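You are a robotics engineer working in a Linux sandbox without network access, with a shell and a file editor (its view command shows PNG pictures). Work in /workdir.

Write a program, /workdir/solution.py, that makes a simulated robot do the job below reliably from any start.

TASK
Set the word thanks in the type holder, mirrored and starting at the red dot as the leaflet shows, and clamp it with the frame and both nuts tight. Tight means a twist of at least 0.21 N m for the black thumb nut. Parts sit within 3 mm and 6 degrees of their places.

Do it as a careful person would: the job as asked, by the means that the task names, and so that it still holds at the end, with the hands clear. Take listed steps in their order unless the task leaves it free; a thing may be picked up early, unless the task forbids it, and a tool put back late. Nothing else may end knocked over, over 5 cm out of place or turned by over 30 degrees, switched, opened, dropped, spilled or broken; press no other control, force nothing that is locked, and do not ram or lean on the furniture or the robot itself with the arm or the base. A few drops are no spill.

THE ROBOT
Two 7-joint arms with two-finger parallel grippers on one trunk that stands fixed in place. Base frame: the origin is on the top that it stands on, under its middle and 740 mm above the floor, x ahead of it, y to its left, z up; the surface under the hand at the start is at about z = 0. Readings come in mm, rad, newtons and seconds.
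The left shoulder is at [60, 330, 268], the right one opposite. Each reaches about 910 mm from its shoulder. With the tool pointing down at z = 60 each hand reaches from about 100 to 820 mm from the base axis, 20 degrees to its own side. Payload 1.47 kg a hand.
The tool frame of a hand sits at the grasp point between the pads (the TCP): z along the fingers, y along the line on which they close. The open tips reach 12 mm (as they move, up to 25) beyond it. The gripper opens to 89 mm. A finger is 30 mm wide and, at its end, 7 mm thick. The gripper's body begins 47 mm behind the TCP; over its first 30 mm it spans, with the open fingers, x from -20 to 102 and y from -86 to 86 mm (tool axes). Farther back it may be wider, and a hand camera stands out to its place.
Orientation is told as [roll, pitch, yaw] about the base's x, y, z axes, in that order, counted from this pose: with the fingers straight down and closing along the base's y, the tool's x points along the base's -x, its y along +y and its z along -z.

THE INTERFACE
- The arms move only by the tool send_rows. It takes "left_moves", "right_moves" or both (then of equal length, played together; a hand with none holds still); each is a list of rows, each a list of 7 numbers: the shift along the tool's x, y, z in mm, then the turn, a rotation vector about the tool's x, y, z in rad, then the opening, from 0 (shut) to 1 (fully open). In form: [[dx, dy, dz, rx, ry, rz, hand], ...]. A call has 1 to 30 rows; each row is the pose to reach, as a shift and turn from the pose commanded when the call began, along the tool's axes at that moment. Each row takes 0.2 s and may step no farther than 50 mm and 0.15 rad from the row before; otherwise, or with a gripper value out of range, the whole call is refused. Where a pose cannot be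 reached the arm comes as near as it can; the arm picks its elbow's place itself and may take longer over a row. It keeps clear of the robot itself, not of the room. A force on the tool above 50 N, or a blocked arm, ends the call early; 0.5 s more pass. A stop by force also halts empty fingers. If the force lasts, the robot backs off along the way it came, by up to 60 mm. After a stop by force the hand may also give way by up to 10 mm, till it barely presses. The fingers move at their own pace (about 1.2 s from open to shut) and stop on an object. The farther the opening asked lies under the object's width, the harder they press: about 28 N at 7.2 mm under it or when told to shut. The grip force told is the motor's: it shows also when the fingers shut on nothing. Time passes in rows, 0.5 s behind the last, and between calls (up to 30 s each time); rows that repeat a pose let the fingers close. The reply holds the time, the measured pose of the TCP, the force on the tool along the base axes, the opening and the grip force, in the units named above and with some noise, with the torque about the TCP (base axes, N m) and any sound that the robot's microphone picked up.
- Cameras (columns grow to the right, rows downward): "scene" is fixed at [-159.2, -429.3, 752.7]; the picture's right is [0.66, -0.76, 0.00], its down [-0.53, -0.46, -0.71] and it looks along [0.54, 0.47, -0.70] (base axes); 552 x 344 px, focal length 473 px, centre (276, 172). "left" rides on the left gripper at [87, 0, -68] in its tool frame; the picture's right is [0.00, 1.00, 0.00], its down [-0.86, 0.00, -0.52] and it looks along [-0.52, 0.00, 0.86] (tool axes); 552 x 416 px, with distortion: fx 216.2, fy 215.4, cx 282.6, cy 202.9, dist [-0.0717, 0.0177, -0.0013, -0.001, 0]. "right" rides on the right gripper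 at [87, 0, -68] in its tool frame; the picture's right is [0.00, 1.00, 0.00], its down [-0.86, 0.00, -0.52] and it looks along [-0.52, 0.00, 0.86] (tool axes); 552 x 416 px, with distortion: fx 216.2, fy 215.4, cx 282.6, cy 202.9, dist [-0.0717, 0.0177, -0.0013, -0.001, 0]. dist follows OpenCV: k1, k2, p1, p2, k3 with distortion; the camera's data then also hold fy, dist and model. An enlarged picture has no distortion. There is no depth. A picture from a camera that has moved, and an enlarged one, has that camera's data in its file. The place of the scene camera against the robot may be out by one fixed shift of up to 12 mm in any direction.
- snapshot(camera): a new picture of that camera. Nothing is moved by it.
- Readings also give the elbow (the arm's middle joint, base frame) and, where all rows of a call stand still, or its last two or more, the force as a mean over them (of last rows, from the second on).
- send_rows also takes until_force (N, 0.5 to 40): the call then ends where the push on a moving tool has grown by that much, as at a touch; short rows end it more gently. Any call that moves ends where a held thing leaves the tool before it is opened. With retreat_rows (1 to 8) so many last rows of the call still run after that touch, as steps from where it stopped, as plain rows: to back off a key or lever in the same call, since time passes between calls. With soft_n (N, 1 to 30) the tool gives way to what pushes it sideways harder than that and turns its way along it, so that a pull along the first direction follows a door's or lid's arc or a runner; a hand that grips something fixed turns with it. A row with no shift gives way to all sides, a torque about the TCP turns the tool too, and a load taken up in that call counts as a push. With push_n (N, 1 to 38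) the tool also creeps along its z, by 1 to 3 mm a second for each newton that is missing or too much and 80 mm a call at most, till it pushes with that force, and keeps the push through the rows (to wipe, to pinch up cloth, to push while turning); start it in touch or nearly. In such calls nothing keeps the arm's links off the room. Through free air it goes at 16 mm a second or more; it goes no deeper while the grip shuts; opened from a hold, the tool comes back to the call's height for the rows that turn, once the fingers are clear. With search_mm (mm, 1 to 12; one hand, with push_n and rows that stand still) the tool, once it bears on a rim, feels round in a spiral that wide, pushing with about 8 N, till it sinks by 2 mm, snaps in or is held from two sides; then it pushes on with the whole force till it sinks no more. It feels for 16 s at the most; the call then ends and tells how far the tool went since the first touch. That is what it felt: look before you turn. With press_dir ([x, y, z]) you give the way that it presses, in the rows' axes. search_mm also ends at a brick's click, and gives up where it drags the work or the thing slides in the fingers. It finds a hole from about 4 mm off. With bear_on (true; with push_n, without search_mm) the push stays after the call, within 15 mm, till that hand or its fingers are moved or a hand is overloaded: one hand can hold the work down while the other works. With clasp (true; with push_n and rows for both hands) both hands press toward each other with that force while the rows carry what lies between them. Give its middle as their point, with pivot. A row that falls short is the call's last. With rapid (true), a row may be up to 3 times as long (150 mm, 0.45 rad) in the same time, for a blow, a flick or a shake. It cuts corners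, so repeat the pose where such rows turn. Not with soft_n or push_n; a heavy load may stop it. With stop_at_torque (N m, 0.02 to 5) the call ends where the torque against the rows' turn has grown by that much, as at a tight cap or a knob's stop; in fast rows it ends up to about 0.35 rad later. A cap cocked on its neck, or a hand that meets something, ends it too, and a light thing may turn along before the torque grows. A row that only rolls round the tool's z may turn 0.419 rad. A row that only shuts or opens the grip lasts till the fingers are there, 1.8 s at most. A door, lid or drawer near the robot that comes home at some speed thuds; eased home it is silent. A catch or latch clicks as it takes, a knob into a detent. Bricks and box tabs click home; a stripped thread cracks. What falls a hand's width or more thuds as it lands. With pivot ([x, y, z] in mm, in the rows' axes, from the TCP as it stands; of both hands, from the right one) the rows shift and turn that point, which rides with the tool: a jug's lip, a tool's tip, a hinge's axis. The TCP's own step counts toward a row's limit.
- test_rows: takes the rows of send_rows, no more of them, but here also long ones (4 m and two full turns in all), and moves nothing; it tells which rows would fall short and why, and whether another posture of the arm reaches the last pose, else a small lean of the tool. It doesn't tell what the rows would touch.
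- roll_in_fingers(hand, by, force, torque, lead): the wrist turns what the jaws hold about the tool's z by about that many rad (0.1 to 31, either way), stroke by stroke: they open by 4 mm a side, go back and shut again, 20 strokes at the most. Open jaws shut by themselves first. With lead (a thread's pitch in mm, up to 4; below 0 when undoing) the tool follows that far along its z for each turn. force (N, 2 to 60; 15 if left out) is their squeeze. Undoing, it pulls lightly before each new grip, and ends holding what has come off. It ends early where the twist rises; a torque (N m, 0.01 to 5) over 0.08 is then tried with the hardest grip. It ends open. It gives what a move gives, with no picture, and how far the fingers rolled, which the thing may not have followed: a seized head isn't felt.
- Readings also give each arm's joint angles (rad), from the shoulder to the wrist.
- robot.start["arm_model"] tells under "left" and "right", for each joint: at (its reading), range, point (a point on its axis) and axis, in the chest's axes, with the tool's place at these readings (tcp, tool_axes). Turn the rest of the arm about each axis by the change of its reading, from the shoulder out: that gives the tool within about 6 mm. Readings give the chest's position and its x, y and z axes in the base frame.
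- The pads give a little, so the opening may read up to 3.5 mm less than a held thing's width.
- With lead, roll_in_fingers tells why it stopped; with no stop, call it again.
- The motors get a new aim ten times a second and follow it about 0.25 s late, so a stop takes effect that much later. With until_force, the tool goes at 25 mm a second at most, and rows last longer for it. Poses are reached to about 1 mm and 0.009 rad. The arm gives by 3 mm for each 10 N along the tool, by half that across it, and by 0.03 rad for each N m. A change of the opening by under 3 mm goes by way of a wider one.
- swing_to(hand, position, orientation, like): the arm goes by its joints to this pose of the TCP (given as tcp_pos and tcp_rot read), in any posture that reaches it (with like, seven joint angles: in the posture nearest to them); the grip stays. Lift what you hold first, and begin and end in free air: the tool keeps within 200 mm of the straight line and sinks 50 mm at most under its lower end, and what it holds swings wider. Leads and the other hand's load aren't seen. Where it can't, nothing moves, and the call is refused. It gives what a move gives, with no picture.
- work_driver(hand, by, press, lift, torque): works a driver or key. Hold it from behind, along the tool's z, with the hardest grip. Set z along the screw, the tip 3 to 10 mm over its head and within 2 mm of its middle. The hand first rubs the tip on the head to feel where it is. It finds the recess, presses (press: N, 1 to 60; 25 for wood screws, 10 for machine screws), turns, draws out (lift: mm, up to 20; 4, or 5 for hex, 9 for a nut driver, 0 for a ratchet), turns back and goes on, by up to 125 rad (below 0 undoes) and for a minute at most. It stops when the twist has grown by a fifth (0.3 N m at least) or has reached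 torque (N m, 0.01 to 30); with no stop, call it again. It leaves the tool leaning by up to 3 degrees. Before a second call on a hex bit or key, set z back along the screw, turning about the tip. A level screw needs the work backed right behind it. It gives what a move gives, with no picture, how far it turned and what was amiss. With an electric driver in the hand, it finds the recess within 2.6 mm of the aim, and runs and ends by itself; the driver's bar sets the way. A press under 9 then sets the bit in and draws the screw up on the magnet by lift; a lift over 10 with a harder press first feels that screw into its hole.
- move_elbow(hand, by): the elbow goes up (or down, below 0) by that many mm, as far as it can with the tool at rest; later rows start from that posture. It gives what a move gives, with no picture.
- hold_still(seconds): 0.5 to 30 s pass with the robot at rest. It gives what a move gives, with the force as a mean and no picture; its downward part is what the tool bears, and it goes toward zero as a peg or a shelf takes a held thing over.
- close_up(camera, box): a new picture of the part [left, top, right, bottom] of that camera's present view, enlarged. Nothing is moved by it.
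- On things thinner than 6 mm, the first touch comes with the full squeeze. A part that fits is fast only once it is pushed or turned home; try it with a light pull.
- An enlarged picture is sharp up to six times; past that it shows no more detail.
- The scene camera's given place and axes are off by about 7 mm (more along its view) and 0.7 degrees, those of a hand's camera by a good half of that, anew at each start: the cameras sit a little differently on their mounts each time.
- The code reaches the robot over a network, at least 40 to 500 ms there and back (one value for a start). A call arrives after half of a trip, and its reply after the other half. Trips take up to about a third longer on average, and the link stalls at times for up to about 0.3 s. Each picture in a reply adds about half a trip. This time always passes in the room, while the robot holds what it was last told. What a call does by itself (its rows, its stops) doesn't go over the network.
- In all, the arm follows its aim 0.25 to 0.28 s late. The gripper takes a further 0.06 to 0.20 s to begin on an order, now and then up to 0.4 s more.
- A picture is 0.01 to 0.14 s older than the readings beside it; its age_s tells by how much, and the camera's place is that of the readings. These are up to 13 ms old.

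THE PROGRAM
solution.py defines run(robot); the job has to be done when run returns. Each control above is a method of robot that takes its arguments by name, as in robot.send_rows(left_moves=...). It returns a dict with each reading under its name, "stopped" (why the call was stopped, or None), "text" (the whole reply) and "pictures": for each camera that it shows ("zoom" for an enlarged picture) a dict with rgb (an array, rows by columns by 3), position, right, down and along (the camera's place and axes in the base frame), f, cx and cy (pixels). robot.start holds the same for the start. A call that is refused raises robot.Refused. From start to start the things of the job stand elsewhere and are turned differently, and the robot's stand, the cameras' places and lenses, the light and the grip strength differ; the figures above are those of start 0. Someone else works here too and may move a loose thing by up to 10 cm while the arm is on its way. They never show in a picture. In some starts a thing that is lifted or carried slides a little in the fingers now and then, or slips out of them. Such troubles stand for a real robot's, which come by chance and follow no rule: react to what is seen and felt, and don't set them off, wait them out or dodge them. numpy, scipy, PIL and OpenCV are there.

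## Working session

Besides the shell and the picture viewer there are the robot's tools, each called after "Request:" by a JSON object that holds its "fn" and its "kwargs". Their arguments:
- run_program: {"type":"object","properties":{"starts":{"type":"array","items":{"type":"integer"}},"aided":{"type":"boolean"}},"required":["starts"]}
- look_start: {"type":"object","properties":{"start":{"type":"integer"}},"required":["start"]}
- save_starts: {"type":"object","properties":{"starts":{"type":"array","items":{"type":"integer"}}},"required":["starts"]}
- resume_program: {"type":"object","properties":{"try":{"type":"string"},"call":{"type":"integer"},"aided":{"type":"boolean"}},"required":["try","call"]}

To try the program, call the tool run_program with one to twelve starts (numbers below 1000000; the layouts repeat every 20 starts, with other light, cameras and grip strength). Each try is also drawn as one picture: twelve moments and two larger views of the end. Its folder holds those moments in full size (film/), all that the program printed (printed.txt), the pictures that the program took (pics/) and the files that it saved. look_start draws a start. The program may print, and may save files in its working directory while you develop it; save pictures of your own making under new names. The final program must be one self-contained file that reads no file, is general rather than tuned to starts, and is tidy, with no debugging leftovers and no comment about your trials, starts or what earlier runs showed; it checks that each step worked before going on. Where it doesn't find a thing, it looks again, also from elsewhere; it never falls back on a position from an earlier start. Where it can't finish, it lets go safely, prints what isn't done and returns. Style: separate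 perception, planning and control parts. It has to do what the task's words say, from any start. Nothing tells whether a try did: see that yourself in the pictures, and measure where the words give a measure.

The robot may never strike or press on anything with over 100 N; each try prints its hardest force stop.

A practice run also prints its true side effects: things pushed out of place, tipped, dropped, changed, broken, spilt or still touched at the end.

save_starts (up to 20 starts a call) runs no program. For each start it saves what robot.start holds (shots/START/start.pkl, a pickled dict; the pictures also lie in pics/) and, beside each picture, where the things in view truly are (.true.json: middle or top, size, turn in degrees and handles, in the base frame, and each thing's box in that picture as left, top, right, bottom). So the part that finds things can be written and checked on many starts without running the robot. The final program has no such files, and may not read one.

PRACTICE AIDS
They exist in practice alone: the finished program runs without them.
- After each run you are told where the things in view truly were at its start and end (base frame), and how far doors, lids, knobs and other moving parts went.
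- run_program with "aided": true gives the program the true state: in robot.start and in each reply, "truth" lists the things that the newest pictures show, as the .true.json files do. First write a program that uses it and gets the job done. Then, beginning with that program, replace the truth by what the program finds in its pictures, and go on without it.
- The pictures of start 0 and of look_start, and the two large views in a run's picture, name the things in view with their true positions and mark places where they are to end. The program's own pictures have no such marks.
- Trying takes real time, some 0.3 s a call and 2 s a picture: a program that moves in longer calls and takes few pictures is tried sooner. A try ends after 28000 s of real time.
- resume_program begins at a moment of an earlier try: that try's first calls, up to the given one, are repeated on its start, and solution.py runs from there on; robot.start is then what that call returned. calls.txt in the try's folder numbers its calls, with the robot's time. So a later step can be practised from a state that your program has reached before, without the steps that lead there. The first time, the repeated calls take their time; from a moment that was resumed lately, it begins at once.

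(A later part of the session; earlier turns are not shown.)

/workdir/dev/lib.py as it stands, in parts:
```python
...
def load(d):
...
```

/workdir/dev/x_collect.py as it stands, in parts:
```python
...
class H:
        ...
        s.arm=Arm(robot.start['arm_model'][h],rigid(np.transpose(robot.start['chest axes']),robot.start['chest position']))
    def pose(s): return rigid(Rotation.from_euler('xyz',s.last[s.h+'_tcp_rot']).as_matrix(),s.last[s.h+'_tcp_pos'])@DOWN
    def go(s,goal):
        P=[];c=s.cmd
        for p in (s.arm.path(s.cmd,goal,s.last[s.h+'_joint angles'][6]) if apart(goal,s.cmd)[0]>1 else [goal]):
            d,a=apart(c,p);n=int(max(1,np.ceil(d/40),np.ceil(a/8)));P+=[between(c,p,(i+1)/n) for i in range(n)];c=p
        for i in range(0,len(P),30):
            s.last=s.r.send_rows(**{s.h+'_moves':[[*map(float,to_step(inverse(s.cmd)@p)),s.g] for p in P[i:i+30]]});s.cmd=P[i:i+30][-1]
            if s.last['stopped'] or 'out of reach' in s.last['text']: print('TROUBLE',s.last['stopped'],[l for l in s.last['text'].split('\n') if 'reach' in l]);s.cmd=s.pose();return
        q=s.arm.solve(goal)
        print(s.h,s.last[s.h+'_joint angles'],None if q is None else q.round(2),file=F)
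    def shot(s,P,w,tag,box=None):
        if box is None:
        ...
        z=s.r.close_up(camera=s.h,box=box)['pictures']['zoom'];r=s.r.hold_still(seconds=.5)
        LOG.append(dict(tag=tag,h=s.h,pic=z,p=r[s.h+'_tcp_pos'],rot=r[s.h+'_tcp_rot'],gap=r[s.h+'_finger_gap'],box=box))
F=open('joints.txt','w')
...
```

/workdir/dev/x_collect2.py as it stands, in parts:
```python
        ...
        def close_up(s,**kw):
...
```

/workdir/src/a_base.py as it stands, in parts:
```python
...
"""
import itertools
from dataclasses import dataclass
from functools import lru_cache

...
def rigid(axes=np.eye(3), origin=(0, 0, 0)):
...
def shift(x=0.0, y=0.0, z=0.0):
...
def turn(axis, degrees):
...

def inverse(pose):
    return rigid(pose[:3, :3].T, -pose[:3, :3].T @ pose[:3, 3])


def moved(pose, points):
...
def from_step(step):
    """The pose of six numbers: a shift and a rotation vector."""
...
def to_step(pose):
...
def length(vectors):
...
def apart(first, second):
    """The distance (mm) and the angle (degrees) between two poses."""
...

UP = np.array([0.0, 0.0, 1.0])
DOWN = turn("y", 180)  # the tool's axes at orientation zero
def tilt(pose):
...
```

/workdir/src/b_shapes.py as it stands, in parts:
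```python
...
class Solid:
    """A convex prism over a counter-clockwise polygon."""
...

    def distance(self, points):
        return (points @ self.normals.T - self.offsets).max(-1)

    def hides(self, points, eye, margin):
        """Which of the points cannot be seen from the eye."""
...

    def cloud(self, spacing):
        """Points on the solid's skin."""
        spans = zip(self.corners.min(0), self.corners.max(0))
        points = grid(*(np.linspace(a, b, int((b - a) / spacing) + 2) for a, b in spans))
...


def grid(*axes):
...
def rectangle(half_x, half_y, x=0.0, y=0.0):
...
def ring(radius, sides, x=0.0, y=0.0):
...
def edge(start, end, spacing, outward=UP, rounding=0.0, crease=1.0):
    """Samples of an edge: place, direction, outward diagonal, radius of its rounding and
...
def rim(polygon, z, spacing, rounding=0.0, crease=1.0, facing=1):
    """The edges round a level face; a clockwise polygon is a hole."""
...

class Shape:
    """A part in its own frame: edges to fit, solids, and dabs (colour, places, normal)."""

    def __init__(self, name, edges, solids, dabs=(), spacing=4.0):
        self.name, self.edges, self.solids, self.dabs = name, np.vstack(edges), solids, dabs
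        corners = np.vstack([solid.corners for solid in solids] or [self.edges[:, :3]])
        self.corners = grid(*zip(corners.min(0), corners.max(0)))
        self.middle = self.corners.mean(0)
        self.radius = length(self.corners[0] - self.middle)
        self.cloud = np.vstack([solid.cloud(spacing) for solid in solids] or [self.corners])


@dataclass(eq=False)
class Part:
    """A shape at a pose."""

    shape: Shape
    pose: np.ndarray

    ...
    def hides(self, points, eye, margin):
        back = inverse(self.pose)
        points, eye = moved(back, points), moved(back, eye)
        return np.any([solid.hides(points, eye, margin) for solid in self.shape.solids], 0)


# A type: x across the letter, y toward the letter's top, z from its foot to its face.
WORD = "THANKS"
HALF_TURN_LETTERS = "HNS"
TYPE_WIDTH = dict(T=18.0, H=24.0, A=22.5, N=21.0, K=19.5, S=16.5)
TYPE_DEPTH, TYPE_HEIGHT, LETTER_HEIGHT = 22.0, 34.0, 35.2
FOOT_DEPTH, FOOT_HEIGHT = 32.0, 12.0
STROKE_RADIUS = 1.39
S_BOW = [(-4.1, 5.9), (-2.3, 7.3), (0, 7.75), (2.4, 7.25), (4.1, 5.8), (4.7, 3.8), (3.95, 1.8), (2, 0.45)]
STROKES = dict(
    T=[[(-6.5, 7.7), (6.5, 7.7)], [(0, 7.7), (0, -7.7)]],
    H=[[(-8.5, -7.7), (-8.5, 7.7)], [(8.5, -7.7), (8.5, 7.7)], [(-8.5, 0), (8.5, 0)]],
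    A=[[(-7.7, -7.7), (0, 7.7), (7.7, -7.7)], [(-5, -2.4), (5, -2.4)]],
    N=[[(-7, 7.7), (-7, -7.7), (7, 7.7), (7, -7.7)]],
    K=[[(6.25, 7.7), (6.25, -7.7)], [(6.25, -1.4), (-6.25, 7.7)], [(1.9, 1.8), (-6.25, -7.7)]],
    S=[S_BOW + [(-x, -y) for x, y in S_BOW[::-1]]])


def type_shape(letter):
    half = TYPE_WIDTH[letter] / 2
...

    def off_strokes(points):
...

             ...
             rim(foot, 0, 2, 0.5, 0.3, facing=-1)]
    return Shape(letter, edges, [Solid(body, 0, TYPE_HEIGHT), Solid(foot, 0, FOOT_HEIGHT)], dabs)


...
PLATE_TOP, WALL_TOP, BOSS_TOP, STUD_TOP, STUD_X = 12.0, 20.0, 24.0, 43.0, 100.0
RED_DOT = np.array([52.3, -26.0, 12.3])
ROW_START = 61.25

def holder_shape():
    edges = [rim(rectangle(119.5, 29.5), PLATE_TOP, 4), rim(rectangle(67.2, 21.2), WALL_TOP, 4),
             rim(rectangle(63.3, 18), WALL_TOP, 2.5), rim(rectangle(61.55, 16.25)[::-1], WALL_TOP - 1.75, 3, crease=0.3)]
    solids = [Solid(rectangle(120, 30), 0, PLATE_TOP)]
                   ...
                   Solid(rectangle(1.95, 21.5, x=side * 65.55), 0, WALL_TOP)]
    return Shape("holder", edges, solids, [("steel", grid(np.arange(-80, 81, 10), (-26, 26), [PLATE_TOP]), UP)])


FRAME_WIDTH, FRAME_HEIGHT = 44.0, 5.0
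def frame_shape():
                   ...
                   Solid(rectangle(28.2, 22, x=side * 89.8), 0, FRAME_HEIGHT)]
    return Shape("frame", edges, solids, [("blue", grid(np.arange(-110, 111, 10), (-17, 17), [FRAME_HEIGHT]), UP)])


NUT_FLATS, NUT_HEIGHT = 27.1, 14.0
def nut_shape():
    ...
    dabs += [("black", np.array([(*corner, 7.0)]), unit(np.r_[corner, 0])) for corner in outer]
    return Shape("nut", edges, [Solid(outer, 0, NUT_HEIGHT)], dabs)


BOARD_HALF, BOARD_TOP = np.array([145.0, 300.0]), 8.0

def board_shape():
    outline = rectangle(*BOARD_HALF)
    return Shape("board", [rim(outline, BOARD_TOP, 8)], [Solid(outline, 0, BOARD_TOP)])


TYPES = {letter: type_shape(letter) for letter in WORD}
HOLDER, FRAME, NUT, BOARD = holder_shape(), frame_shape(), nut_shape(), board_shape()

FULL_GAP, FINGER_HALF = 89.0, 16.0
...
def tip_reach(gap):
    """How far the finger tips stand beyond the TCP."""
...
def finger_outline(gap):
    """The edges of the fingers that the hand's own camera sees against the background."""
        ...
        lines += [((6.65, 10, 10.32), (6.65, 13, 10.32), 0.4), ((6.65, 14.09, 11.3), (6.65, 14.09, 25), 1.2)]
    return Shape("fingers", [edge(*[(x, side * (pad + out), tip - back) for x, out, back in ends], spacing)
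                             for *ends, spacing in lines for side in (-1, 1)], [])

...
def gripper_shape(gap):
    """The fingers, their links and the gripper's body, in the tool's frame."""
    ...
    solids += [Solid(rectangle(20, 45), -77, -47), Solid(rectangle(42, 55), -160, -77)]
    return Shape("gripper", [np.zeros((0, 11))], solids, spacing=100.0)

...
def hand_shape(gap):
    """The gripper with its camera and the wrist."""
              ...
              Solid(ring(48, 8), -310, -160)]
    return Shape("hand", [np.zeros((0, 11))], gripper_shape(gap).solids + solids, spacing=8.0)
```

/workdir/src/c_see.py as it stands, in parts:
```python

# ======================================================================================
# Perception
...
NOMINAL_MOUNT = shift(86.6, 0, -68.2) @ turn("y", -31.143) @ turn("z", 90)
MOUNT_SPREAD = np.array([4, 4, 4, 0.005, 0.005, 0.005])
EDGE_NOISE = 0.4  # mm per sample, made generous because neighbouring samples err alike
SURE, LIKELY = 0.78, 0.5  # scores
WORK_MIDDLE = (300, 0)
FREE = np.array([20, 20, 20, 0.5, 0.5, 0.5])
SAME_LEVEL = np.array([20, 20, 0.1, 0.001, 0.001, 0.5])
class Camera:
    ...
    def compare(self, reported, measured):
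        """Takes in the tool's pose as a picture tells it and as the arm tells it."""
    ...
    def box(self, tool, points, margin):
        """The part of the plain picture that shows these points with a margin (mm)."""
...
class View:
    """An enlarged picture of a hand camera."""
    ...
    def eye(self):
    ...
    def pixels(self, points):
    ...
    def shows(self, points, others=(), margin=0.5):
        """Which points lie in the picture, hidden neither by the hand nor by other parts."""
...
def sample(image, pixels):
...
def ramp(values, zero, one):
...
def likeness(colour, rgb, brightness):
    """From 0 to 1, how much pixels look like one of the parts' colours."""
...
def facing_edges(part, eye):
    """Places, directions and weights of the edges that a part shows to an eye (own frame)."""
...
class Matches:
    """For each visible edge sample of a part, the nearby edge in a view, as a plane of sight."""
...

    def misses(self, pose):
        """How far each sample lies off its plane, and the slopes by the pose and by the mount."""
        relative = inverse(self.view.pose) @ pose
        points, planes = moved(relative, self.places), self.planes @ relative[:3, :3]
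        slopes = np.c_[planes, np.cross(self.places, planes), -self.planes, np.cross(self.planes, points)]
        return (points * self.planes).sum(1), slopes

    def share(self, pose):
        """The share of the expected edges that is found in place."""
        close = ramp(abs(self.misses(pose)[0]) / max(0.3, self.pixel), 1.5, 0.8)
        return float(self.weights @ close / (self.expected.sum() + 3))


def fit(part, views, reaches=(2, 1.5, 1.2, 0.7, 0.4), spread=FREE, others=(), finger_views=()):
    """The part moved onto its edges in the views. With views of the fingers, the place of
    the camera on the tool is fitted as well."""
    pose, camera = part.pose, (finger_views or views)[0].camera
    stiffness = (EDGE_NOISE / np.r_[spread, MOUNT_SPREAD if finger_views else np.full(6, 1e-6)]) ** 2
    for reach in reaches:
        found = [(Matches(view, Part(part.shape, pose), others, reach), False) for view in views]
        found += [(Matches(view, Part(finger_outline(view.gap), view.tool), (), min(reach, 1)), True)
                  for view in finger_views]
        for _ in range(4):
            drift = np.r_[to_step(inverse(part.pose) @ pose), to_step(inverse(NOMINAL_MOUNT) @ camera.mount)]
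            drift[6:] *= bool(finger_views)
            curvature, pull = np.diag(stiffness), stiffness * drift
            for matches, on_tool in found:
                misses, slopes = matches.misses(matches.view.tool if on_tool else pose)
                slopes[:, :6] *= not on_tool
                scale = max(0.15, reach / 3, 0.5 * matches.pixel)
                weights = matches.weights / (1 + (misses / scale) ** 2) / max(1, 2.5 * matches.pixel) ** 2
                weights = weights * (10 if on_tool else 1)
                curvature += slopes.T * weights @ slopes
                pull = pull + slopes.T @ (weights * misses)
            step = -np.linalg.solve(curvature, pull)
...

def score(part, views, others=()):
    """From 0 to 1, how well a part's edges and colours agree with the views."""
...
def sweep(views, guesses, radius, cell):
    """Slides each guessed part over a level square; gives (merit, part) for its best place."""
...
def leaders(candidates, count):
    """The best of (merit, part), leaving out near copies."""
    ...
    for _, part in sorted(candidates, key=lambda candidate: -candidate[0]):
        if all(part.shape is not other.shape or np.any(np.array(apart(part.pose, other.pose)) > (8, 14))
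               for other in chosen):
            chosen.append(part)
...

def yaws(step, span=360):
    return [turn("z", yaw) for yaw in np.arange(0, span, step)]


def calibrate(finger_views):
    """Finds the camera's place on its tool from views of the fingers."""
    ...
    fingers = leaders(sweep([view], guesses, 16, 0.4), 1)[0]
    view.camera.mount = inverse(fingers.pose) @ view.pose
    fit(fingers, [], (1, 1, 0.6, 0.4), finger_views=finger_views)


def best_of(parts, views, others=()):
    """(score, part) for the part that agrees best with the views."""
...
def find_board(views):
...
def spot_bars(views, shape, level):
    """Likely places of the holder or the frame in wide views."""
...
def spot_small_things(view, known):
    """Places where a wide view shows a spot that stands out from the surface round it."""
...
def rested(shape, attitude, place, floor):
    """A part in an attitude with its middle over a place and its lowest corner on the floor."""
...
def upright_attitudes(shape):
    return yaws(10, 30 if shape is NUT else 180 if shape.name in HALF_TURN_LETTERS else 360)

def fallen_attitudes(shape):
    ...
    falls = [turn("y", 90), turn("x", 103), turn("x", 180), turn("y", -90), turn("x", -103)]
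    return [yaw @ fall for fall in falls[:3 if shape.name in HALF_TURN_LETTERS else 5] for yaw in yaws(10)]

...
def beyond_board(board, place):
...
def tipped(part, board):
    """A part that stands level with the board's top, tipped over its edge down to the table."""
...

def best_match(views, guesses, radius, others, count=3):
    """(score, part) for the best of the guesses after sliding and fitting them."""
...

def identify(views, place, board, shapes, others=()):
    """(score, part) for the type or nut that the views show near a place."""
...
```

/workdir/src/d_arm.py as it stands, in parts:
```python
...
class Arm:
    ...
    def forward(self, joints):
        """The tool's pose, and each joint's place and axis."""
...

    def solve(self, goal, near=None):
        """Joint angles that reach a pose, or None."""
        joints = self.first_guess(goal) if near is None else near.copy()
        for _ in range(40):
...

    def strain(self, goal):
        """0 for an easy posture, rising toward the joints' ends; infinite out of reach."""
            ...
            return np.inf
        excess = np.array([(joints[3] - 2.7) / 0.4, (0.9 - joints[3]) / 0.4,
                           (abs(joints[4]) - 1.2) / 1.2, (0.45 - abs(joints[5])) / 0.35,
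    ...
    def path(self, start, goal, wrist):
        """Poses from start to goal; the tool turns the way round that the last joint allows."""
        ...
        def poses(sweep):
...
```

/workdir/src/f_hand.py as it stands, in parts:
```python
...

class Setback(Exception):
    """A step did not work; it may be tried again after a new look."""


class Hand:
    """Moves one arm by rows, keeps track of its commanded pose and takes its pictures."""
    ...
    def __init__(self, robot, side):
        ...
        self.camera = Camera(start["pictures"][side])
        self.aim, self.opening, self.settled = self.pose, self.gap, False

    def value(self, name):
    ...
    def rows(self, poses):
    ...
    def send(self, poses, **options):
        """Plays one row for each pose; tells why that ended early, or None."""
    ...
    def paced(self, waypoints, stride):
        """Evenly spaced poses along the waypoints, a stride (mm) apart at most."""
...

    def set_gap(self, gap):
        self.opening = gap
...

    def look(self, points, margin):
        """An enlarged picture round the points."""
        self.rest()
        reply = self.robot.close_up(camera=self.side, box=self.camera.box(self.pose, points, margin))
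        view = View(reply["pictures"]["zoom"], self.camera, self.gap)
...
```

```bash
cd /workdir && python3 - <<'E'
s=open('src/a_base.py').read()
s=s.replace("import itertools\nfrom dataclasses import dataclass\nfrom functools import lru_cache","import copy\nimport itertools\nfrom dataclasses import dataclass\nfrom functools import cached_property, lru_cache")
s=s.replace('''UP = np.array''','''def near(first, second, distance, degrees):
    return bool(np.all(np.array(apart(first, second)) < (distance, degrees)))


UP = np.array''')
open('src/a_base.py','w').write(s)

s=open('src/b_shapes.py').read()
s=s.replace('''    def distance(self, points):
        return (points @ self.normals.T''','''    def placed(self, pose):
        solid = copy.copy(self)
        solid.normals, solid.corners = self.normals @ pose[:3, :3].T, moved(pose, self.corners)
        solid.offsets = self.offsets + solid.normals @ pose[:3, 3]
        return solid

    def distance(self, points):
        return (points @ self.normals.T''')
s=s.replace('''    def cloud(self, spacing):
        """Points on the solid's skin."""
''','''    def cloud(self):
        """Points on the solid's skin."""
        spacing = np.clip(np.ptp(self.corners, axis=0).max() / 8, 4, 12)
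''')
a=s.index('class Shape:');b=s.index('@dataclass(eq=False)\nclass Part')
s=s[:a]+'''class Shape:
    """A part in its own frame: solids, edges to fit, dabs of colour (name, places, normal)
    and the number of turns about z in which it looks the same."""

    def __init__(self, name, solids, edges=(), dabs=(), symmetry=1):
        self.name, self.solids, self.dabs, self.symmetry = name, solids, dabs, symmetry
        self.edges = np.vstack([np.zeros((0, 11)), *edges])
        corners = np.vstack([solid.corners for solid in solids] or [self.edges[:, :3]])
        self.corners = grid(*zip(corners.min(0), corners.max(0)))
        self.middle = self.corners.mean(0)
        self.radius = length(self.corners[0] - self.middle)

    @cached_property
    def cloud(self):
        return np.vstack([solid.cloud() for solid in self.solids])


'''+s[b:]
s=s.replace('''        return np.any([solid.hides(points, eye, margin) for solid in self.shape.solids], 0)
''','''        return np.any([solid.hides(points, eye, margin) for solid in self.shape.solids], 0)

    def carried(self, motion):
        return Part(self.shape, motion @ self.pose)

    def twins(self):
        """The same part in each of its equivalent poses."""
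        return [Part(self.shape, self.pose @ yaw) for yaw in yaws(360 / self.shape.symmetry)]

    def twin_like(self, pose):
        return min(self.twins(), key=lambda twin: apart(twin.pose, pose)[1])


def joined(name, parts):
    """One shape made of several parts."""
    edges = []
    for part in parts:
        places, along, outward, rest = np.split(part.shape.edges, (3, 6, 9), 1)
        edges.append(np.c_[moved(part.pose, places), along @ part.pose[:3, :3].T, outward @ part.pose[:3, :3].T, rest])
    return Shape(name, [solid.placed(part.pose) for part in parts for solid in part.shape.solids], edges)
''')
s=s.replace('HALF_TURN_LETTERS = "HNS"\n','')
s=s.replace('Shape(letter, edges, [Solid(body, 0, TYPE_HEIGHT), Solid(foot, 0, FOOT_HEIGHT)], dabs)','Shape(f"letter {letter}", [Solid(body, 0, TYPE_HEIGHT), Solid(foot, 0, FOOT_HEIGHT)], edges, dabs,\n                 symmetry=2 if letter in "HNS" else 1)')
s=s.replace('Shape("holder", edges, solids,','Shape("holder", solids, edges,')
s=s.replace('''    return Shape("frame", edges, solids, [("blue", grid(np.arange(-110, 111, 10), (-17, 17), [FRAME_HEIGHT]), UP)])''','''    dabs = [("blue", grid(np.arange(-110, 111, 10), (-17, 17), [FRAME_HEIGHT]), UP)]
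    return Shape("frame", solids, edges, dabs, symmetry=2)''')
s=s.replace('Shape("nut", edges, [Solid(outer, 0, NUT_HEIGHT)], dabs)','Shape("nut", [Solid(outer, 0, NUT_HEIGHT)], edges, dabs, symmetry=12)')
s=s.replace('Shape("board", [rim(outline, BOARD_TOP, 8)], [Solid(outline, 0, BOARD_TOP)])','Shape("board", [Solid(outline, 0, BOARD_TOP)], [rim(outline, BOARD_TOP, 8)])')
s=s.replace('BOARD_HALF, BOARD_TOP = np.array([145.0, 300.0]), 8.0','BOARD_HALF, BOARD_TOP, RAIL_TOP = np.array([145.0, 300.0]), 8.0, 18.0')
s=s.replace('''TYPES = {letter''','''def surroundings_shape():
    """Round the board: the frame's rails, the leaflet, the wall and the wall shelves."""
    leaflet = Solid(rectangle(60, 270, x=60), -50, 290).placed(shift(x=165) @ turn("y", 18))
    solids = [leaflet, Solid(rectangle(50, 900, x=410), 0, 900)]
    for side in (-1, 1):
        solids += [Solid(rectangle(37, 6, 85, side * 60), 0, RAIL_TOP),
                   Solid(rectangle(140, 200, 240, side * 525), 310, 520),
                   Solid(rectangle(900, 50, y=side * 670), 0, 900)]
    return Shape("surroundings", solids)


TYPES = {letter''')
s=s.replace('''HOLDER, FRAME, NUT, BOARD = holder_shape(), frame_shape(), nut_shape(), board_shape()
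''','''HOLDER, FRAME, NUT = holder_shape(), frame_shape(), nut_shape()
BOARD, SURROUNDINGS = board_shape(), surroundings_shape()

# Where the parts belong, in the holder's frame.
ROW_LENGTH = sum(TYPE_WIDTH.values())
LETTER_SEATS = [Part(TYPES[letter], shift(ROW_LENGTH / 2 - end + TYPE_WIDTH[letter] / 2, 0, PLATE_TOP))
                for letter, end in zip(WORD, np.cumsum([TYPE_WIDTH[letter] for letter in WORD]))]
FRAME_SEAT = Part(FRAME, shift(z=BOSS_TOP))
NUT_SEATS = [Part(NUT, shift(side * STUD_X, 0, BOSS_TOP + FRAME_HEIGHT)) for side in (1, -1)]
''')
s=s.replace("ROW_START = 61.25","POCKET_LENGTH = 123.1").replace("rectangle(61.55, 16.25)","rectangle(POCKET_LENGTH / 2, 16.25)")
s=s.replace('''    return Shape("fingers", [edge(*[(x, side * (pad + out), tip - back) for x, out, back in ends], spacing)
                             for *ends, spacing in lines for side in (-1, 1)], [])''','''    return Shape("fingers", [], [edge(*[(x, side * (pad + out), tip - back) for x, out, back in ends], spacing)
                                 for *ends, spacing in lines for side in (-1, 1)])''')
s=s.replace('Shape("gripper", [np.zeros((0, 11))], solids, spacing=100.0)','Shape("gripper", solids)')
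s=s.replace('Shape("hand", [np.zeros((0, 11))], gripper_shape(gap).solids + solids, spacing=8.0)','Shape("hand", gripper_shape(gap).solids + solids)')
s+='''

def stand_shape(shoulders):
    """The trunk and the arms' columns."""
    solids = [Solid(ring(58, 12), 0, 100), Solid(rectangle(45, 22, x=45), 95, 122), Solid(ring(25, 8), 0, 900)]
    for x, y, z in shoulders:
        solids += [Solid(ring(67, 16, x, y), 0, 14), Solid(ring(56, 12, x, y), 0, z + 50)]
    return Shape("stand", solids)
'''
open('src/b_shapes.py','w').write(s)

s=open('src/c_see.py').read()
y='''def yaws(step, span=360):
    return [turn("z", yaw) for yaw in np.arange(0, span, step)]


'''
s=s.replace(y,'')
t=open('src/a_base.py').read().replace('def inverse(',y+'def inverse(');open('src/a_base.py','w').write(t)
a=s.index('    def misses(self, pose):');b=s.index('def score(')
s=s[:a]+'''    def misses(self, pose):
        """How far each sample lies off its plane, and how that changes with the pose."""
        relative = inverse(self.view.pose) @ pose
        planes = self.planes @ relative[:3, :3]
        return (moved(relative, self.places) * self.planes).sum(1), np.c_[planes, np.cross(self.places, planes)]

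    def share(self, pose):
        """The share of the expected edges that is found in place."""
        close = ramp(abs(self.misses(pose)[0]) / max(0.3, self.pixel), 1.5, 0.8)
        return float(self.weights @ close / (self.expected.sum() + 3))


def align(start, sights, reaches, spread, others=()):
    """The pose near a start that lays the shape of each (view, shape) onto its edges."""
    pose, stiffness = start, (EDGE_NOISE / np.asarray(spread)) ** 2
    for reach in reaches:
        found = [Matches(view, Part(shape, pose), others, reach) for view, shape in sights]
        for _ in range(4):
            curvature, pull = np.diag(stiffness), stiffness * to_step(inverse(start) @ pose)
            for matches in found:
                misses, slopes = matches.misses(pose)
                scale = max(0.15, reach / 3, 0.5 * matches.pixel)
                weights = matches.weights / (1 + (misses / scale) ** 2) / max(1, 2.5 * matches.pixel) ** 2
                curvature += slopes.T * weights @ slopes
                pull += slopes.T @ (weights * misses)
            pose = pose @ from_step(-np.linalg.solve(curvature, pull))
    return pose


def fit(part, views, reaches=(2, 1.5, 1.2, 0.7, 0.4), spread=FREE, others=()):
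    return Part(part.shape, align(part.pose, [(view, part.shape) for view in views], reaches, spread, others))


'''+s[b:]
s=s.replace("MOUNT_SPREAD = np.array([4, 4, 4, 0.005, 0.005, 0.005])","MOUNT_SPREAD = np.array([10, 10, 10, 0.01, 0.01, 0.01])")
s=s.replace('''    view.camera.mount = inverse(fingers.pose) @ view.pose
    fit(fingers, [], (1, 1, 0.6, 0.4), finger_views=finger_views)
''','''    sights = [(view, finger_outline(view.gap)) for view in finger_views]
    view.camera.mount = inverse(align(fingers.pose, sights, (1, 1, 0.6, 0.4), MOUNT_SPREAD)) @ view.pose
''')
s=s.replace('''        if all(part.shape is not other.shape or np.any(np.array(apart(part.pose, other.pose)) > (8, 14))
               for other in chosen):''','''        if not any(near(part.pose, other.pose, 8, 14) for other in chosen):''')
s=s.replace('''    return yaws(10, 30 if shape is NUT else 180 if shape.name in HALF_TURN_LETTERS else 360)''','''    return yaws(10, 360 / shape.symmetry)''').replace("3 if shape.name in HALF_TURN_LETTERS else 5","3 if shape.symmetry == 2 else 5")
a=s.index('def best_match(');b=s.index('def identify(')
s=s[:a]+'''def best_match(views, guesses, radius, others=(), spread=FREE):
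    """(score, part) for the best of the guesses after sliding and fitting them."""
    parts = leaders(sweep(views, guesses, radius, min(1.0, 0.5 + guesses[0].shape.radius / 100)), 3)
    return best_of([fit(part, views, spread=spread, others=others) for part in parts], views, others)


def turned_about(part, degrees):
    """The part turned about its own z by each of the angles."""
    return [Part(part.shape, part.pose @ turn("z", yaw)) for yaw in degrees]


def settle_holder(views, rough, board, others=()):
    """(score, part) for the holder near a rough place: on the board, on the table or leaning."""
    def rests(part):
        (x, y, _), heading = part.middle, part.pose[:3, 0]
        level = Part(part.shape, shift(x, y, BOARD_TOP) @ turn("z", np.degrees(np.arctan2(heading[1], heading[0]))))
        drift = (level.middle - tipped(level, board).middle)[:2]
        return [level, tipped(level.carried(shift(*drift)), board), level.carried(shift(z=-BOARD_TOP))]

    found = []
    for way in range(1 if beyond_board(board, rough.middle) < -15 else 3):
        part = best_match(views, turned_about(rests(rough)[way], np.arange(-4, 5)), 10, others, SAME_LEVEL)[1]
        found.append(fit(rests(part)[way], views, (1.2, 0.7, 0.4), SAME_LEVEL, others))
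    return best_of(found, views, others)


def dot_redness(view, holder):
    """How red the view is where the holder's dot should be."""
    points = moved(holder.pose, grid(np.arange(-2.5, 3), np.arange(-2.5, 3), [0]) + RED_DOT)
    return float(likeness("red", sample(view.colours, view.pixels(points)[None]), view.brightness).mean())


'''+s[b:]
s+='''

class Scene:
    """What is known of the things on the table."""

    def __init__(self, shoulders):
        self.stand = Part(stand_shape(shoulders), np.eye(4))
        self.board = None
        self.holder = None  # with all that has been set in it
        self.seated = {}  # for each filled seat, the part in the holder's frame
        self.loose = []

    @property
    def fixtures(self):
        return [self.stand] + ([Part(SURROUNDINGS, self.board.pose)] if self.board else [])

    def things(self, but=None):
        return [part for part in (self.holder, *self.loose) if part not in (None, but)]

    def forget(self, part):
        self.loose = [other for other in self.loose if other is not part]

    def fill(self, seat, part):
        """Notes a part as sitting in a seat; with None, the seat as empty."""
        self.seated.pop(seat, None)
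        if part:
            self.seated[seat] = part.carried(inverse(self.holder.pose))
        self.holder = Part(joined("holder", [Part(HOLDER, np.eye(4)), *self.seated.values()]), self.holder.pose)

    def unaccounted(self):
        """The small shapes that a newly seen thing may have. Only an upright letter is surely read."""
        sure = [part.shape for part in (*self.loose, *self.seated.values()) if tilt(part.pose) < UPRIGHT]
        return [shape for shape in (*TYPES.values(), NUT) if sure.count(shape) < (2 if shape is NUT else 1)]
'''
s=s.replace("WORK_MIDDLE = ","UPRIGHT = 40  # degrees of tilt at most\nWORK_MIDDLE = ")
open('src/c_see.py','w').write(s)

s=open('src/d_arm.py').read()
a=s.index('    def strain(');b=s.index('        excess =')
s=s[:a]+'''    def forearm(self, joints):
        """Points along the forearm, from the elbow to the wrist."""
        return np.linspace(*self.forward(joints)[1][[3, 5]], 6)

    @staticmethod
    def strain(joints):
        """0 for an easy posture, rising toward the joints' ends; infinite beyond them."""
'''+s[b:]
s=s.replace("near=None","seed=None").replace("near is None","seed is None").replace("near.copy()","seed.copy()")
open('src/d_arm.py','w').write(s)
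E
cat > src/e_plan.py <<'E'


# ======================================================================================
# Planning: grips and moves
# ======================================================================================

FINGER_PLAY = 10.0  # how much wider than a part the fingers open
STAND_OFF = 70.0  # from how far behind a grip the part is looked at
FOREARM_RADIUS = 48.0
STEEPEST_TOOL = 62.0


@dataclass(eq=False)
class Grip:
    """The tool's pose in a part's frame and the width that the fingers close on."""

    tool: np.ndarray
    width: float
    weakness: float = 0.0


@dataclass(eq=False)
class Move:
    """A hand takes a part to its seat or, with a goal, sets it down elsewhere."""

    cost: float
    hand: "Hand"
    grip: Grip
    goal: np.ndarray = None


def clearance(body, obstacles):
    """The least distance of a body from the table and the obstacles, up to 30 mm."""
    points = moved(body.pose, body.shape.cloud)
    least = min(30.0, points[:, 2].min())
    for obstacle in obstacles:
        close = points[length(points - obstacle.middle) < obstacle.shape.radius + 30]
        least = obstacle.distance(close).min(initial=least)
    return least


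def setting_grips(shape):
    """Grips from above with which a part can be seated."""
    if shape is NUT:
        width, x, tips, turns = NUT_FLATS, 0, (4.5, 6.5, 8.5), [turn("z", 15) @ yaw for yaw in yaws(30)]
    elif shape is FRAME:
        width, x, tips, turns = FRAME_WIDTH, 0, (-2.5, 1.2), yaws(180)
    else:  # the fingers stay clear of the side that is to meet the letter before
        width, x, tips, turns = TYPE_DEPTH, shape.corners[:, 0].max() - FINGER_HALF - 3, (16, 20), yaws(180)
    return [Grip(flip @ shift(x, 0, tip + tip_reach(width)) @ yaw @ DOWN, width, 0.3 * rank)
            for flip in yaws(180 if x and shape.symmetry == 2 else 360)
            for yaw in turns for rank, tip in enumerate(tips)]


def grip_faces(shape):
    """Pairs of opposite faces: their middle with y across them, their distance and half sizes."""
    if shape is NUT:
        return [(shift(z=8.5) @ turn("z", 15) @ yaw, NUT_FLATS, (3, 5)) for yaw in yaws(30, 180)]
    if shape is FRAME:
        return [(shift(x, 0, FRAME_HEIGHT / 2), FRAME_WIDTH, (12, 2)) for x in (0, -30, 30)]
    half, body = shape.corners[:, 0].max(), shift(z=(FOOT_HEIGHT + TYPE_HEIGHT) / 2)
    return [(body, TYPE_DEPTH, (half, 11)), (shift(z=FOOT_HEIGHT / 2), FOOT_DEPTH, (half, 6)),
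            (shift(z=TYPE_HEIGHT / 2) @ turn("z", 90), 2 * half, (TYPE_DEPTH / 2, 16))]


def turning_grips(part, attitude, obstacles):
    """Grips with which a part can be taken as it lies and set down in another attitude."""
    ground = moved(attitude, part.shape.cloud)[:, 2].min()
    for middle, width, (half_x, half_z) in grip_faces(part.shape):
        face = moved(middle, grid(np.linspace(-half_x, half_x, 9), [0], np.linspace(-half_z, half_z, 9)))
        fingers = Shape("fingers", gripper_shape(width + 4).solids[:4])
        for roll in range(0, 360, 15):
            tool = middle @ turn("y", roll)
            if max(tilt(pose @ tool @ DOWN) for pose in (part.pose, attitude)) > STEEPEST_TOOL:
                continue
            options = []
            for aside, depth in grid(np.arange(-16, 17, 4), np.arange(-6, 13, 2)):
                pose = tool @ shift(aside, 0, depth - tip_reach(width))
                x, _, z = moved(inverse(pose), face).T
                options.append((np.mean((abs(x) < 14) & (z < tip_reach(width) - 1)) - abs(aside) / 400, pose))
            for cover, pose in sorted(options, key=lambda option: -option[0]):
                points = moved(pose, fingers.cloud)
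                if (cover > 0.18 and moved(attitude, points)[:, 2].min() > ground + 2.5
                        and moved(part.pose, points)[:, 2].min() > 2 and part.distance(points).min() > 1.5
                        and clearance(Part(fingers, part.pose @ pose), obstacles) > 2):
                    yield from (Grip(pose @ yaw, width, 1 - cover) for yaw in yaws(180))
                    break


class Planner:
    """Chooses hands, grips, free places and routes."""

    def __init__(self, scene, hands):
        self.scene, self.hands = scene, hands
        self.failures = []  # (hand, tool pose) of grips that did not work

    def obstacles(self, hand, but=None):
        hands = [Part(hand_shape(FULL_GAP), other.pose) for other in self.hands if other is not hand]
        return [part for part in (self.scene.board, *self.scene.fixtures, *self.scene.things(but), *hands) if part]

    def cost(self, hand, tool, gaps, but=None):
        """How awkward a tool pose is; infinite where it cannot be reached or something is in the way."""
        obstacles = self.obstacles(hand, but)
        room = min(clearance(Part(hand_shape(round(gap)), tool), obstacles) for gap in gaps)
        joints = hand.arm.solve(tool) if room > 0.5 else None
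        if joints is None:
            return np.inf
        forearm = hand.arm.forearm(joints)
        if min(obstacle.distance(forearm).min() for obstacle in obstacles) < FOREARM_RADIUS:
            return np.inf
        crossing = max(0.0, 100 - hand.sign * tool[1, 3]) / 800
        failures = sum(other is hand and near(tool, pose, 15, 20) for other, pose in self.failures)
        return hand.arm.strain(joints) + 0.5 / room + crossing + failures + tilt(tool @ DOWN) / 200

    def grip_cost(self, hand, pose, grip, but=None):
        """The cost of holding a part at a pose with a grip, and of the way there."""
        tool, wide = pose @ grip.tool, grip.width + FINGER_PLAY
        cost = self.cost(hand, tool, (wide, grip.width), but)
        return cost if cost == np.inf else max(cost, self.cost(hand, tool @ shift(z=-STAND_OFF), (wide,), but))

    def seating(self, hand, grip, seat, but=None):
        """(cost, twin) for the easiest way to fill a seat with a part held by a grip."""
        return min(((self.grip_cost(hand, self.scene.holder.pose @ twin.pose, grip, but), twin)
                    for twin in seat.twins()), key=lambda pair: pair[0])

    def picks(self, part, grips):
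        """The moves that can take a part with one of the grips, the easiest first."""
        moves = [Move(grip.weakness + self.grip_cost(hand, part.pose, grip, part), hand, grip)
                 for grip in grips for hand in self.hands]
        return sorted((move for move in moves if move.cost < np.inf), key=lambda move: move.cost)

    def seating_move(self, part, seat):
        moves = self.picks(part, setting_grips(part.shape))[:8] if tilt(part.pose) < UPRIGHT else []
        for move in moves:
            move.cost += self.seating(move.hand, move.grip, seat, part)[0]
        return min((move for move in moves if move.cost < np.inf), key=lambda move: move.cost, default=None)

    def free_places(self, hand, shape, but=None):
        """Some places on the board with room round them, the handiest first."""
        places = moved(self.scene.board.pose, grid(np.arange(-110, 91, 20), np.arange(-260, 261, 20), [RAIL_TOP - 2]))
        room = np.min([part.distance(places) for part in (*self.scene.fixtures, *self.scene.things(but))], 0)
        merit = room.clip(max=70) - abs(length((places - hand.arm.shoulder)[:, :2]) - 380) / 6
        merit[room < min(35, shape.radius + 10)] = -np.inf
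        for _ in range(4):
            if merit.max() > -np.inf:
                place = places[merit.argmax()]
                merit[length(places - place) < 70] = -np.inf
                yield place

    def set_downs(self, hand, shape, grip, attitude, but=None):
        """Poses at which a hand can set a part down in an attitude, the easy ones first."""
        for place in self.free_places(hand, shape, but):
            goals = [rested(shape, yaw @ attitude, place, BOARD_TOP) for yaw in yaws(30)]
            goals = [(self.grip_cost(hand, goal.pose, grip, but), goal.pose) for goal in goals
                     if clearance(goal, self.scene.fixtures + self.scene.things(but)) > 5]
            yield from (pose for cost, pose in sorted(goals, key=lambda pair: pair[0]) if cost < np.inf)

    def turning_move(self, part, attitude, acceptable=lambda goal: True):
        grips = list(turning_grips(part, attitude, self.obstacles(None, part)))
        for move in self.picks(part, grips)[:10]:
            goals = itertools.islice(self.set_downs(move.hand, part.shape, move.grip, attitude, part), 8)
            move.goal = next(filter(acceptable, goals), None)
            if move.goal is not None:
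                return move
        return None

    def next_move(self, part, seat):
        """Takes a part to its seat or else stands it, or failing that lays it, in a free place."""
        def easily_stood_up(goal):
            move = self.turning_move(Part(part.shape, goal), np.eye(4))
            return move and move.cost < 1.8

        on_side = turn("x", 90) @ turn("z", 15) if part.shape is NUT else turn("y", 90)
        move = (self.seating_move(part, seat) or self.turning_move(part, np.eye(4))
                or self.turning_move(part, on_side, easily_stood_up)
                or self.turning_move(part, on_side @ turn("z", 180), easily_stood_up))
        if not move:
            raise Setback(f"no hand can take the {part.shape.name} where it is")
        return move

    def viewpoint(self, hand, place, distance):
        """(cost, tool pose) for an easy look at a place from above."""
        tools = [shift(*place) @ yaw @ DOWN @ shift(-aside, 0, -distance)
                 for yaw in yaws(30) for aside in (0, -0.3 * distance, 0.8 * distance)]
        return min(((self.cost(hand, tool, (hand.gap,)) + apart(hand.aim, tool)[1] / 600
                     + length((tool[:3, 3] - place)[:2]) / 300, tool) for tool in tools), key=lambda pair: pair[0])

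    def parking(self, hand):
        """A pose beside the board, out of the other hand's way, from which its camera looks inward."""
        x, y, _ = moved(self.scene.board.pose, (10, hand.sign * 390, 0))
        return shift(np.clip(x, 290, 330), y, 250) @ turn("z", hand.sign * 110) @ DOWN

    def routes(self, hand, goal):
        """Ways to a goal that keep the hand and its load clear of everything."""
        def raised(pose, height):
            return shift(z=max(0.0, height - pose[2, 3])) @ pose

        bodies = [Part(hand_shape(round(max(hand.gap, hand.opening))), np.eye(4))] + [hand.load] * bool(hand.load)
        obstacles, wrist = self.obstacles(hand), hand.value("joint angles")[6]
        for detour, height in itertools.product((False, True), (130, 200, 270)):
            start, end = raised(hand.aim, height), raised(goal, height)
            ways = [start, *hand.arm.path(start, end, wrist)]
            if detour:
                first, second = (rigid(pose[:3, :3], (300, hand.sign * 120, height)) for pose in (start, end))
                ways = [start, first, *hand.arm.path(first, second, wrist), end]
            if all(clearance(body.carried(pose), obstacles) > 4 for pose in ways[1:-1] for body in bodies):
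                yield ways + [goal]
E
python3 - <<'E'
s=open('/workdir/src/f_hand.py').read()
x='''class Setback(Exception):
    """A step did not work; it may be tried again after a new look."""


'''
s=s.replace(x,'')
t=open('/workdir/src/a_base.py').read().replace('# ======',x+'# ======',1);open('/workdir/src/a_base.py','w').write(t)
s=s.replace("self.aim, self.opening, self.settled = self.pose, self.gap, False","self.aim, self.opening, self.settled = self.pose, self.gap, False\n        self.load = None  # the held part, in the tool's frame")
s=s.replace('''    def set_gap(self, gap):''','''    def reaches(self, poses):
        return "would fall short" not in self.robot.test_rows(**self.rows(poses))["text"]

    def feel(self, goal, force, stride=2.0):
        """Moves gently toward a goal; tells whether a touch ended that early."""
        return self.send(self.paced([goal], stride), until_force=force) is not None

    def trim(self, goal, tolerance=0.4, lever=30.0):
        """Corrects the command until the measured pose is the goal."""
        for _ in range(5):
            self.rest()
            error = to_step(inverse(self.pose) @ goal)
            if max(length(error[:2]), abs(error[2]) / 2, lever * abs(error[5])) < tolerance:
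                break
            self.move(self.aim @ from_step(0.8 * error))

    def set_gap(self, gap):''')
open('/workdir/src/f_hand.py','w').write(s)
E
cat > src/g_job.py <<'E'


# ======================================================================================
# Control: the job
# ======================================================================================

SQUEEZE = 12.0  # how much narrower than a part the fingers are told to close


class Job:
    """Looks, moves and checks, step by step."""

    def __init__(self, robot):
        self.robot = robot
        self.hands = [Hand(robot, side) for side in ("left", "right")]
        self.scene = Scene([hand.arm.shoulder for hand in self.hands])
        self.planner = Planner(self.scene, self.hands)

    # ---- getting about ----

    def travel(self, hand, goal):
        route = next(filter(hand.reaches, self.planner.routes(hand, goal)), None)
        if route is None:
            raise Setback(f"no free way for the {hand.side} hand")
        hand.move(*route, stride=25 if hand.load else 40)
        hand.raise_elbow()

    def park(self, hand):
        place = self.planner.parking(hand)
        if not near(hand.aim, place, 10, 10):
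            self.travel(hand, place)

    def make_room_for(self, hand):
        for other in self.hands:
            if other is not hand:
                self.park(other)

    # ---- looking ----

    def prepare(self):
        """Brings the hands over the table and finds each camera's place on its hand."""
        for hand in sorted(self.hands, key=lambda hand: hand.sign * hand.aim[1, 3]):
            hand.move(rigid(hand.aim[:3, :3], (280, hand.sign * 170, 300)))
        for hand in self.hands:
            self.travel(hand, shift(280, hand.sign * 170, 300) @ turn("z", hand.sign * 90) @ DOWN)
            views = []
            for gap in (TYPE_DEPTH, FULL_GAP):
                hand.set_gap(gap)
                views.append(hand.look(moved(hand.pose, finger_outline(gap).edges[:, :3]), 10))
            calibrate(views)

    def survey(self, lookout=0):
        """Looks over the whole table with both hands and notes where everything is."""
        scene = self.scene
        x, y, yaw, pitch = [(300, 170, 180, 10), (290, 130, 90, 0), (270, 170, 10, 10), (290, 200, 250, 10)][lookout % 4]
        for hand in sorted(self.hands, key=lambda hand: hand.sign * hand.aim[1, 3]):
            self.travel(hand, shift(x, hand.sign * y, 300) @ turn("z", hand.sign * yaw) @ turn("y", pitch) @ DOWN)
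            hand.set_gap(FULL_GAP)
        views = [hand.overview() for hand in self.hands]
        if not scene.board:
            quality, board = find_board(views)
            if quality < LIKELY:
                raise Setback("the board was not found")
            scene.board = board
        scene.loose = []
        self.find_holder(views)
        if FRAME_SEAT not in scene.seated:
            self.find_frame(views)
        for own_side in (True, False):
            for hand, view in zip(self.hands, views):
                self.find_small_things(hand, view, lambda place: (hand.sign * place[1] > 0) == own_side)

    def find_holder(self, overviews):
        scene = self.scene
        for rough in spot_bars(overviews, scene.holder.shape if scene.holder else HOLDER, BOARD_TOP)[:3]:
            views = [hand.look(rough.corners, 15) for hand in self.hands]
            quality, holder = max((settle_holder([view], rough, scene.board) for view in views), key=lambda pair: pair[0])
            ends = turned_about(holder, (0, 180))
            redness = [max(dot_redness(view, end) for view in views) for end in ends]
            if quality > LIKELY and abs(redness[0] - redness[1]) > 0.12:
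                scene.holder = ends[np.argmax(redness)]
                return
        raise Setback("the holder with its red dot was not found")

    def find_frame(self, overviews):
        for level in (RAIL_TOP, BOARD_TOP):
            rough = spot_bars(overviews, FRAME, level)[0]
            for hand in sorted(self.hands, key=lambda hand: length(hand.aim[:3, 3] - rough.middle)):
                if self.inspect(hand, rough):
                    return

    def find_small_things(self, hand, overview, wanted):
        """Takes a close look at each wanted spot that no known thing explains."""
        scene = self.scene
        for place in filter(wanted, spot_small_things(overview, scene.fixtures + scene.things())[:16]):
            if scene.unaccounted() and overview.shows(place[None], scene.things(), 4)[0]:
                view = hand.look(place[None], 42)
                quality, part = identify([view], place, scene.board, scene.unaccounted(), scene.things())
                if quality > LIKELY and all(length(part.middle - other.middle) > 15 for other in scene.loose):
                    scene.loose.append(part)

    def inspect(self, hand, part):
        """Looks at the place of a loose part; gives what is there now, or None."""
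        scene = self.scene
        scene.forget(part)
        view = hand.look(part.corners, 18)
        if part.shape is FRAME:
            guesses = [guess.carried(shift(z=rise)) for guess in turned_about(part, range(-3, 4)) for rise in (-5, 0, 5)]
            quality, seen = best_match([view], guesses, 12, scene.things())
        else:
            quality, seen = identify([view], part.middle, scene.board, scene.unaccounted(), scene.things())
        if quality < LIKELY:
            return None
        scene.loose.append(seen.twin_like(part.pose))
        return scene.loose[-1]

    def find(self, shape):
        """A loose part of a shape; else a fallen type, which may turn out to be it."""
        for lookout in range(5):
            parts = [part for part in self.scene.loose if part.shape is shape]
            if shape in TYPES.values() and not parts:
                parts = [part for part in self.scene.loose if part.shape in TYPES.values() and tilt(part.pose) > UPRIGHT]
            if parts:
                return min(parts, key=lambda part: tilt(part.pose))
            self.survey(lookout)
        raise Setback(f"the {shape.name} was not found")

    def measure_holder(self, hand):
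        scene = self.scene
        view = hand.look(scene.holder.corners, 8)
        others = scene.loose + ([hand.load.carried(view.tool)] if hand.load else [])
        quality, holder = settle_holder([view], scene.holder, scene.board, others)
        if quality < LIKELY:
            raise Setback("the holder is no longer where it was")
        scene.holder = holder

    def measure_load(self, hand):
        """Finds how the held part sits in the fingers now."""
        view = hand.look(hand.load.carried(hand.pose).corners, 8)
        pads = shift(z=15)
        slips = [pads @ turn("y", roll * 22 / hand.load.shape.radius) @ shift(z=sag) @ inverse(pads)
                 for roll in (-16, -8, 0, 8, 16) for sag in (0, 4, 8)]
        quality, part = best_match([view], [hand.load.carried(view.tool @ slip) for slip in slips], 8)
        if quality < LIKELY:
            raise Setback(f"the {part.shape.name} does not sit in the fingers as it should")
        hand.load = part.carried(inverse(view.tool)).twin_like(hand.load.pose)

    # ---- taking and setting down ----

    def fetch(self, seat):
        """Gets the part for a seat into a hand, held so that it can be seated; gives the hand."""
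        for _ in range(10):
            part = self.find(seat.shape)
            move = self.planner.next_move(part, seat)
            hand = move.hand
            self.planner.failures.append((hand, part.pose @ move.grip.tool))
            self.make_room_for(hand)
            hand.opening = move.grip.width + FINGER_PLAY
            self.travel(hand, part.pose @ move.grip.tool @ shift(z=-STAND_OFF))
            seen = self.inspect(hand, part)
            ready = (seen and seen.shape is part.shape and near(seen.pose, part.pose, 6, 10)
                     and self.planner.grip_cost(hand, seen.pose, move.grip, seen) < np.inf)
            if ready:
                self.pick(hand, seen, move.grip)
            self.planner.failures.pop()
            if ready and move.goal is None:
                return hand
            if ready:
                self.set_down(hand, move.goal)
        raise Setback(f"the {seat.shape.name} could not be taken")

    def pick(self, hand, part, grip):
        goal = part.pose @ grip.tool
        hand.move(goal @ shift(z=-28), stride=15)
        hand.trim(goal @ shift(z=-28), 0.7)
        if hand.feel(hand.aim @ shift(z=28), 8, stride=4):
            raise Setback(f"the fingers met something beside the {part.shape.name}")
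        hand.trim(goal, 0.6)
        hand.set_gap(grip.width - SQUEEZE)
        if not -4.5 < hand.gap - grip.width < 1.5:
            raise Setback(f"the fingers missed the {part.shape.name}")
        self.scene.forget(part)
        hand.load = part.carried(inverse(hand.pose))
        hand.move(shift(z=30) @ hand.aim, stride=10)

    def release(self, hand):
        """Opens the fingers and backs off; gives the part as it was left."""
        part, hand.load = hand.load.carried(hand.pose), None
        hand.set_gap(hand.gap + FINGER_PLAY + 2)
        hand.move(hand.aim @ shift(z=-STAND_OFF), stride=15)
        return part

    def set_down(self, hand, goal):
        self.travel(hand, shift(z=60) @ goal @ inverse(hand.load.pose))
        self.measure_load(hand)
        tool = goal @ inverse(hand.load.pose)
        hand.move(shift(z=8) @ tool, stride=12)
        hand.feel(shift(z=-1.5) @ tool, 4, stride=1)
        self.inspect(hand, self.release(hand))

    # ---- seating ----

    def hover(self, hand, seat, offset):
        """Holds the load at an offset from its seat and measures it and the holder there.
        Gives the tool pose for any offset from the seat, along the holder's axes."""
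        def tool_for(x=0.0, y=0.0, z=0.0):
            return self.scene.holder.pose @ shift(x, y, z) @ twin.pose @ inverse(hand.load.pose)

        cost, twin = self.planner.seating(hand, Grip(inverse(hand.load.pose), hand.gap), seat.carried(shift(z=2)))
        twin = seat.twin_like(twin.pose)
        if cost == np.inf:
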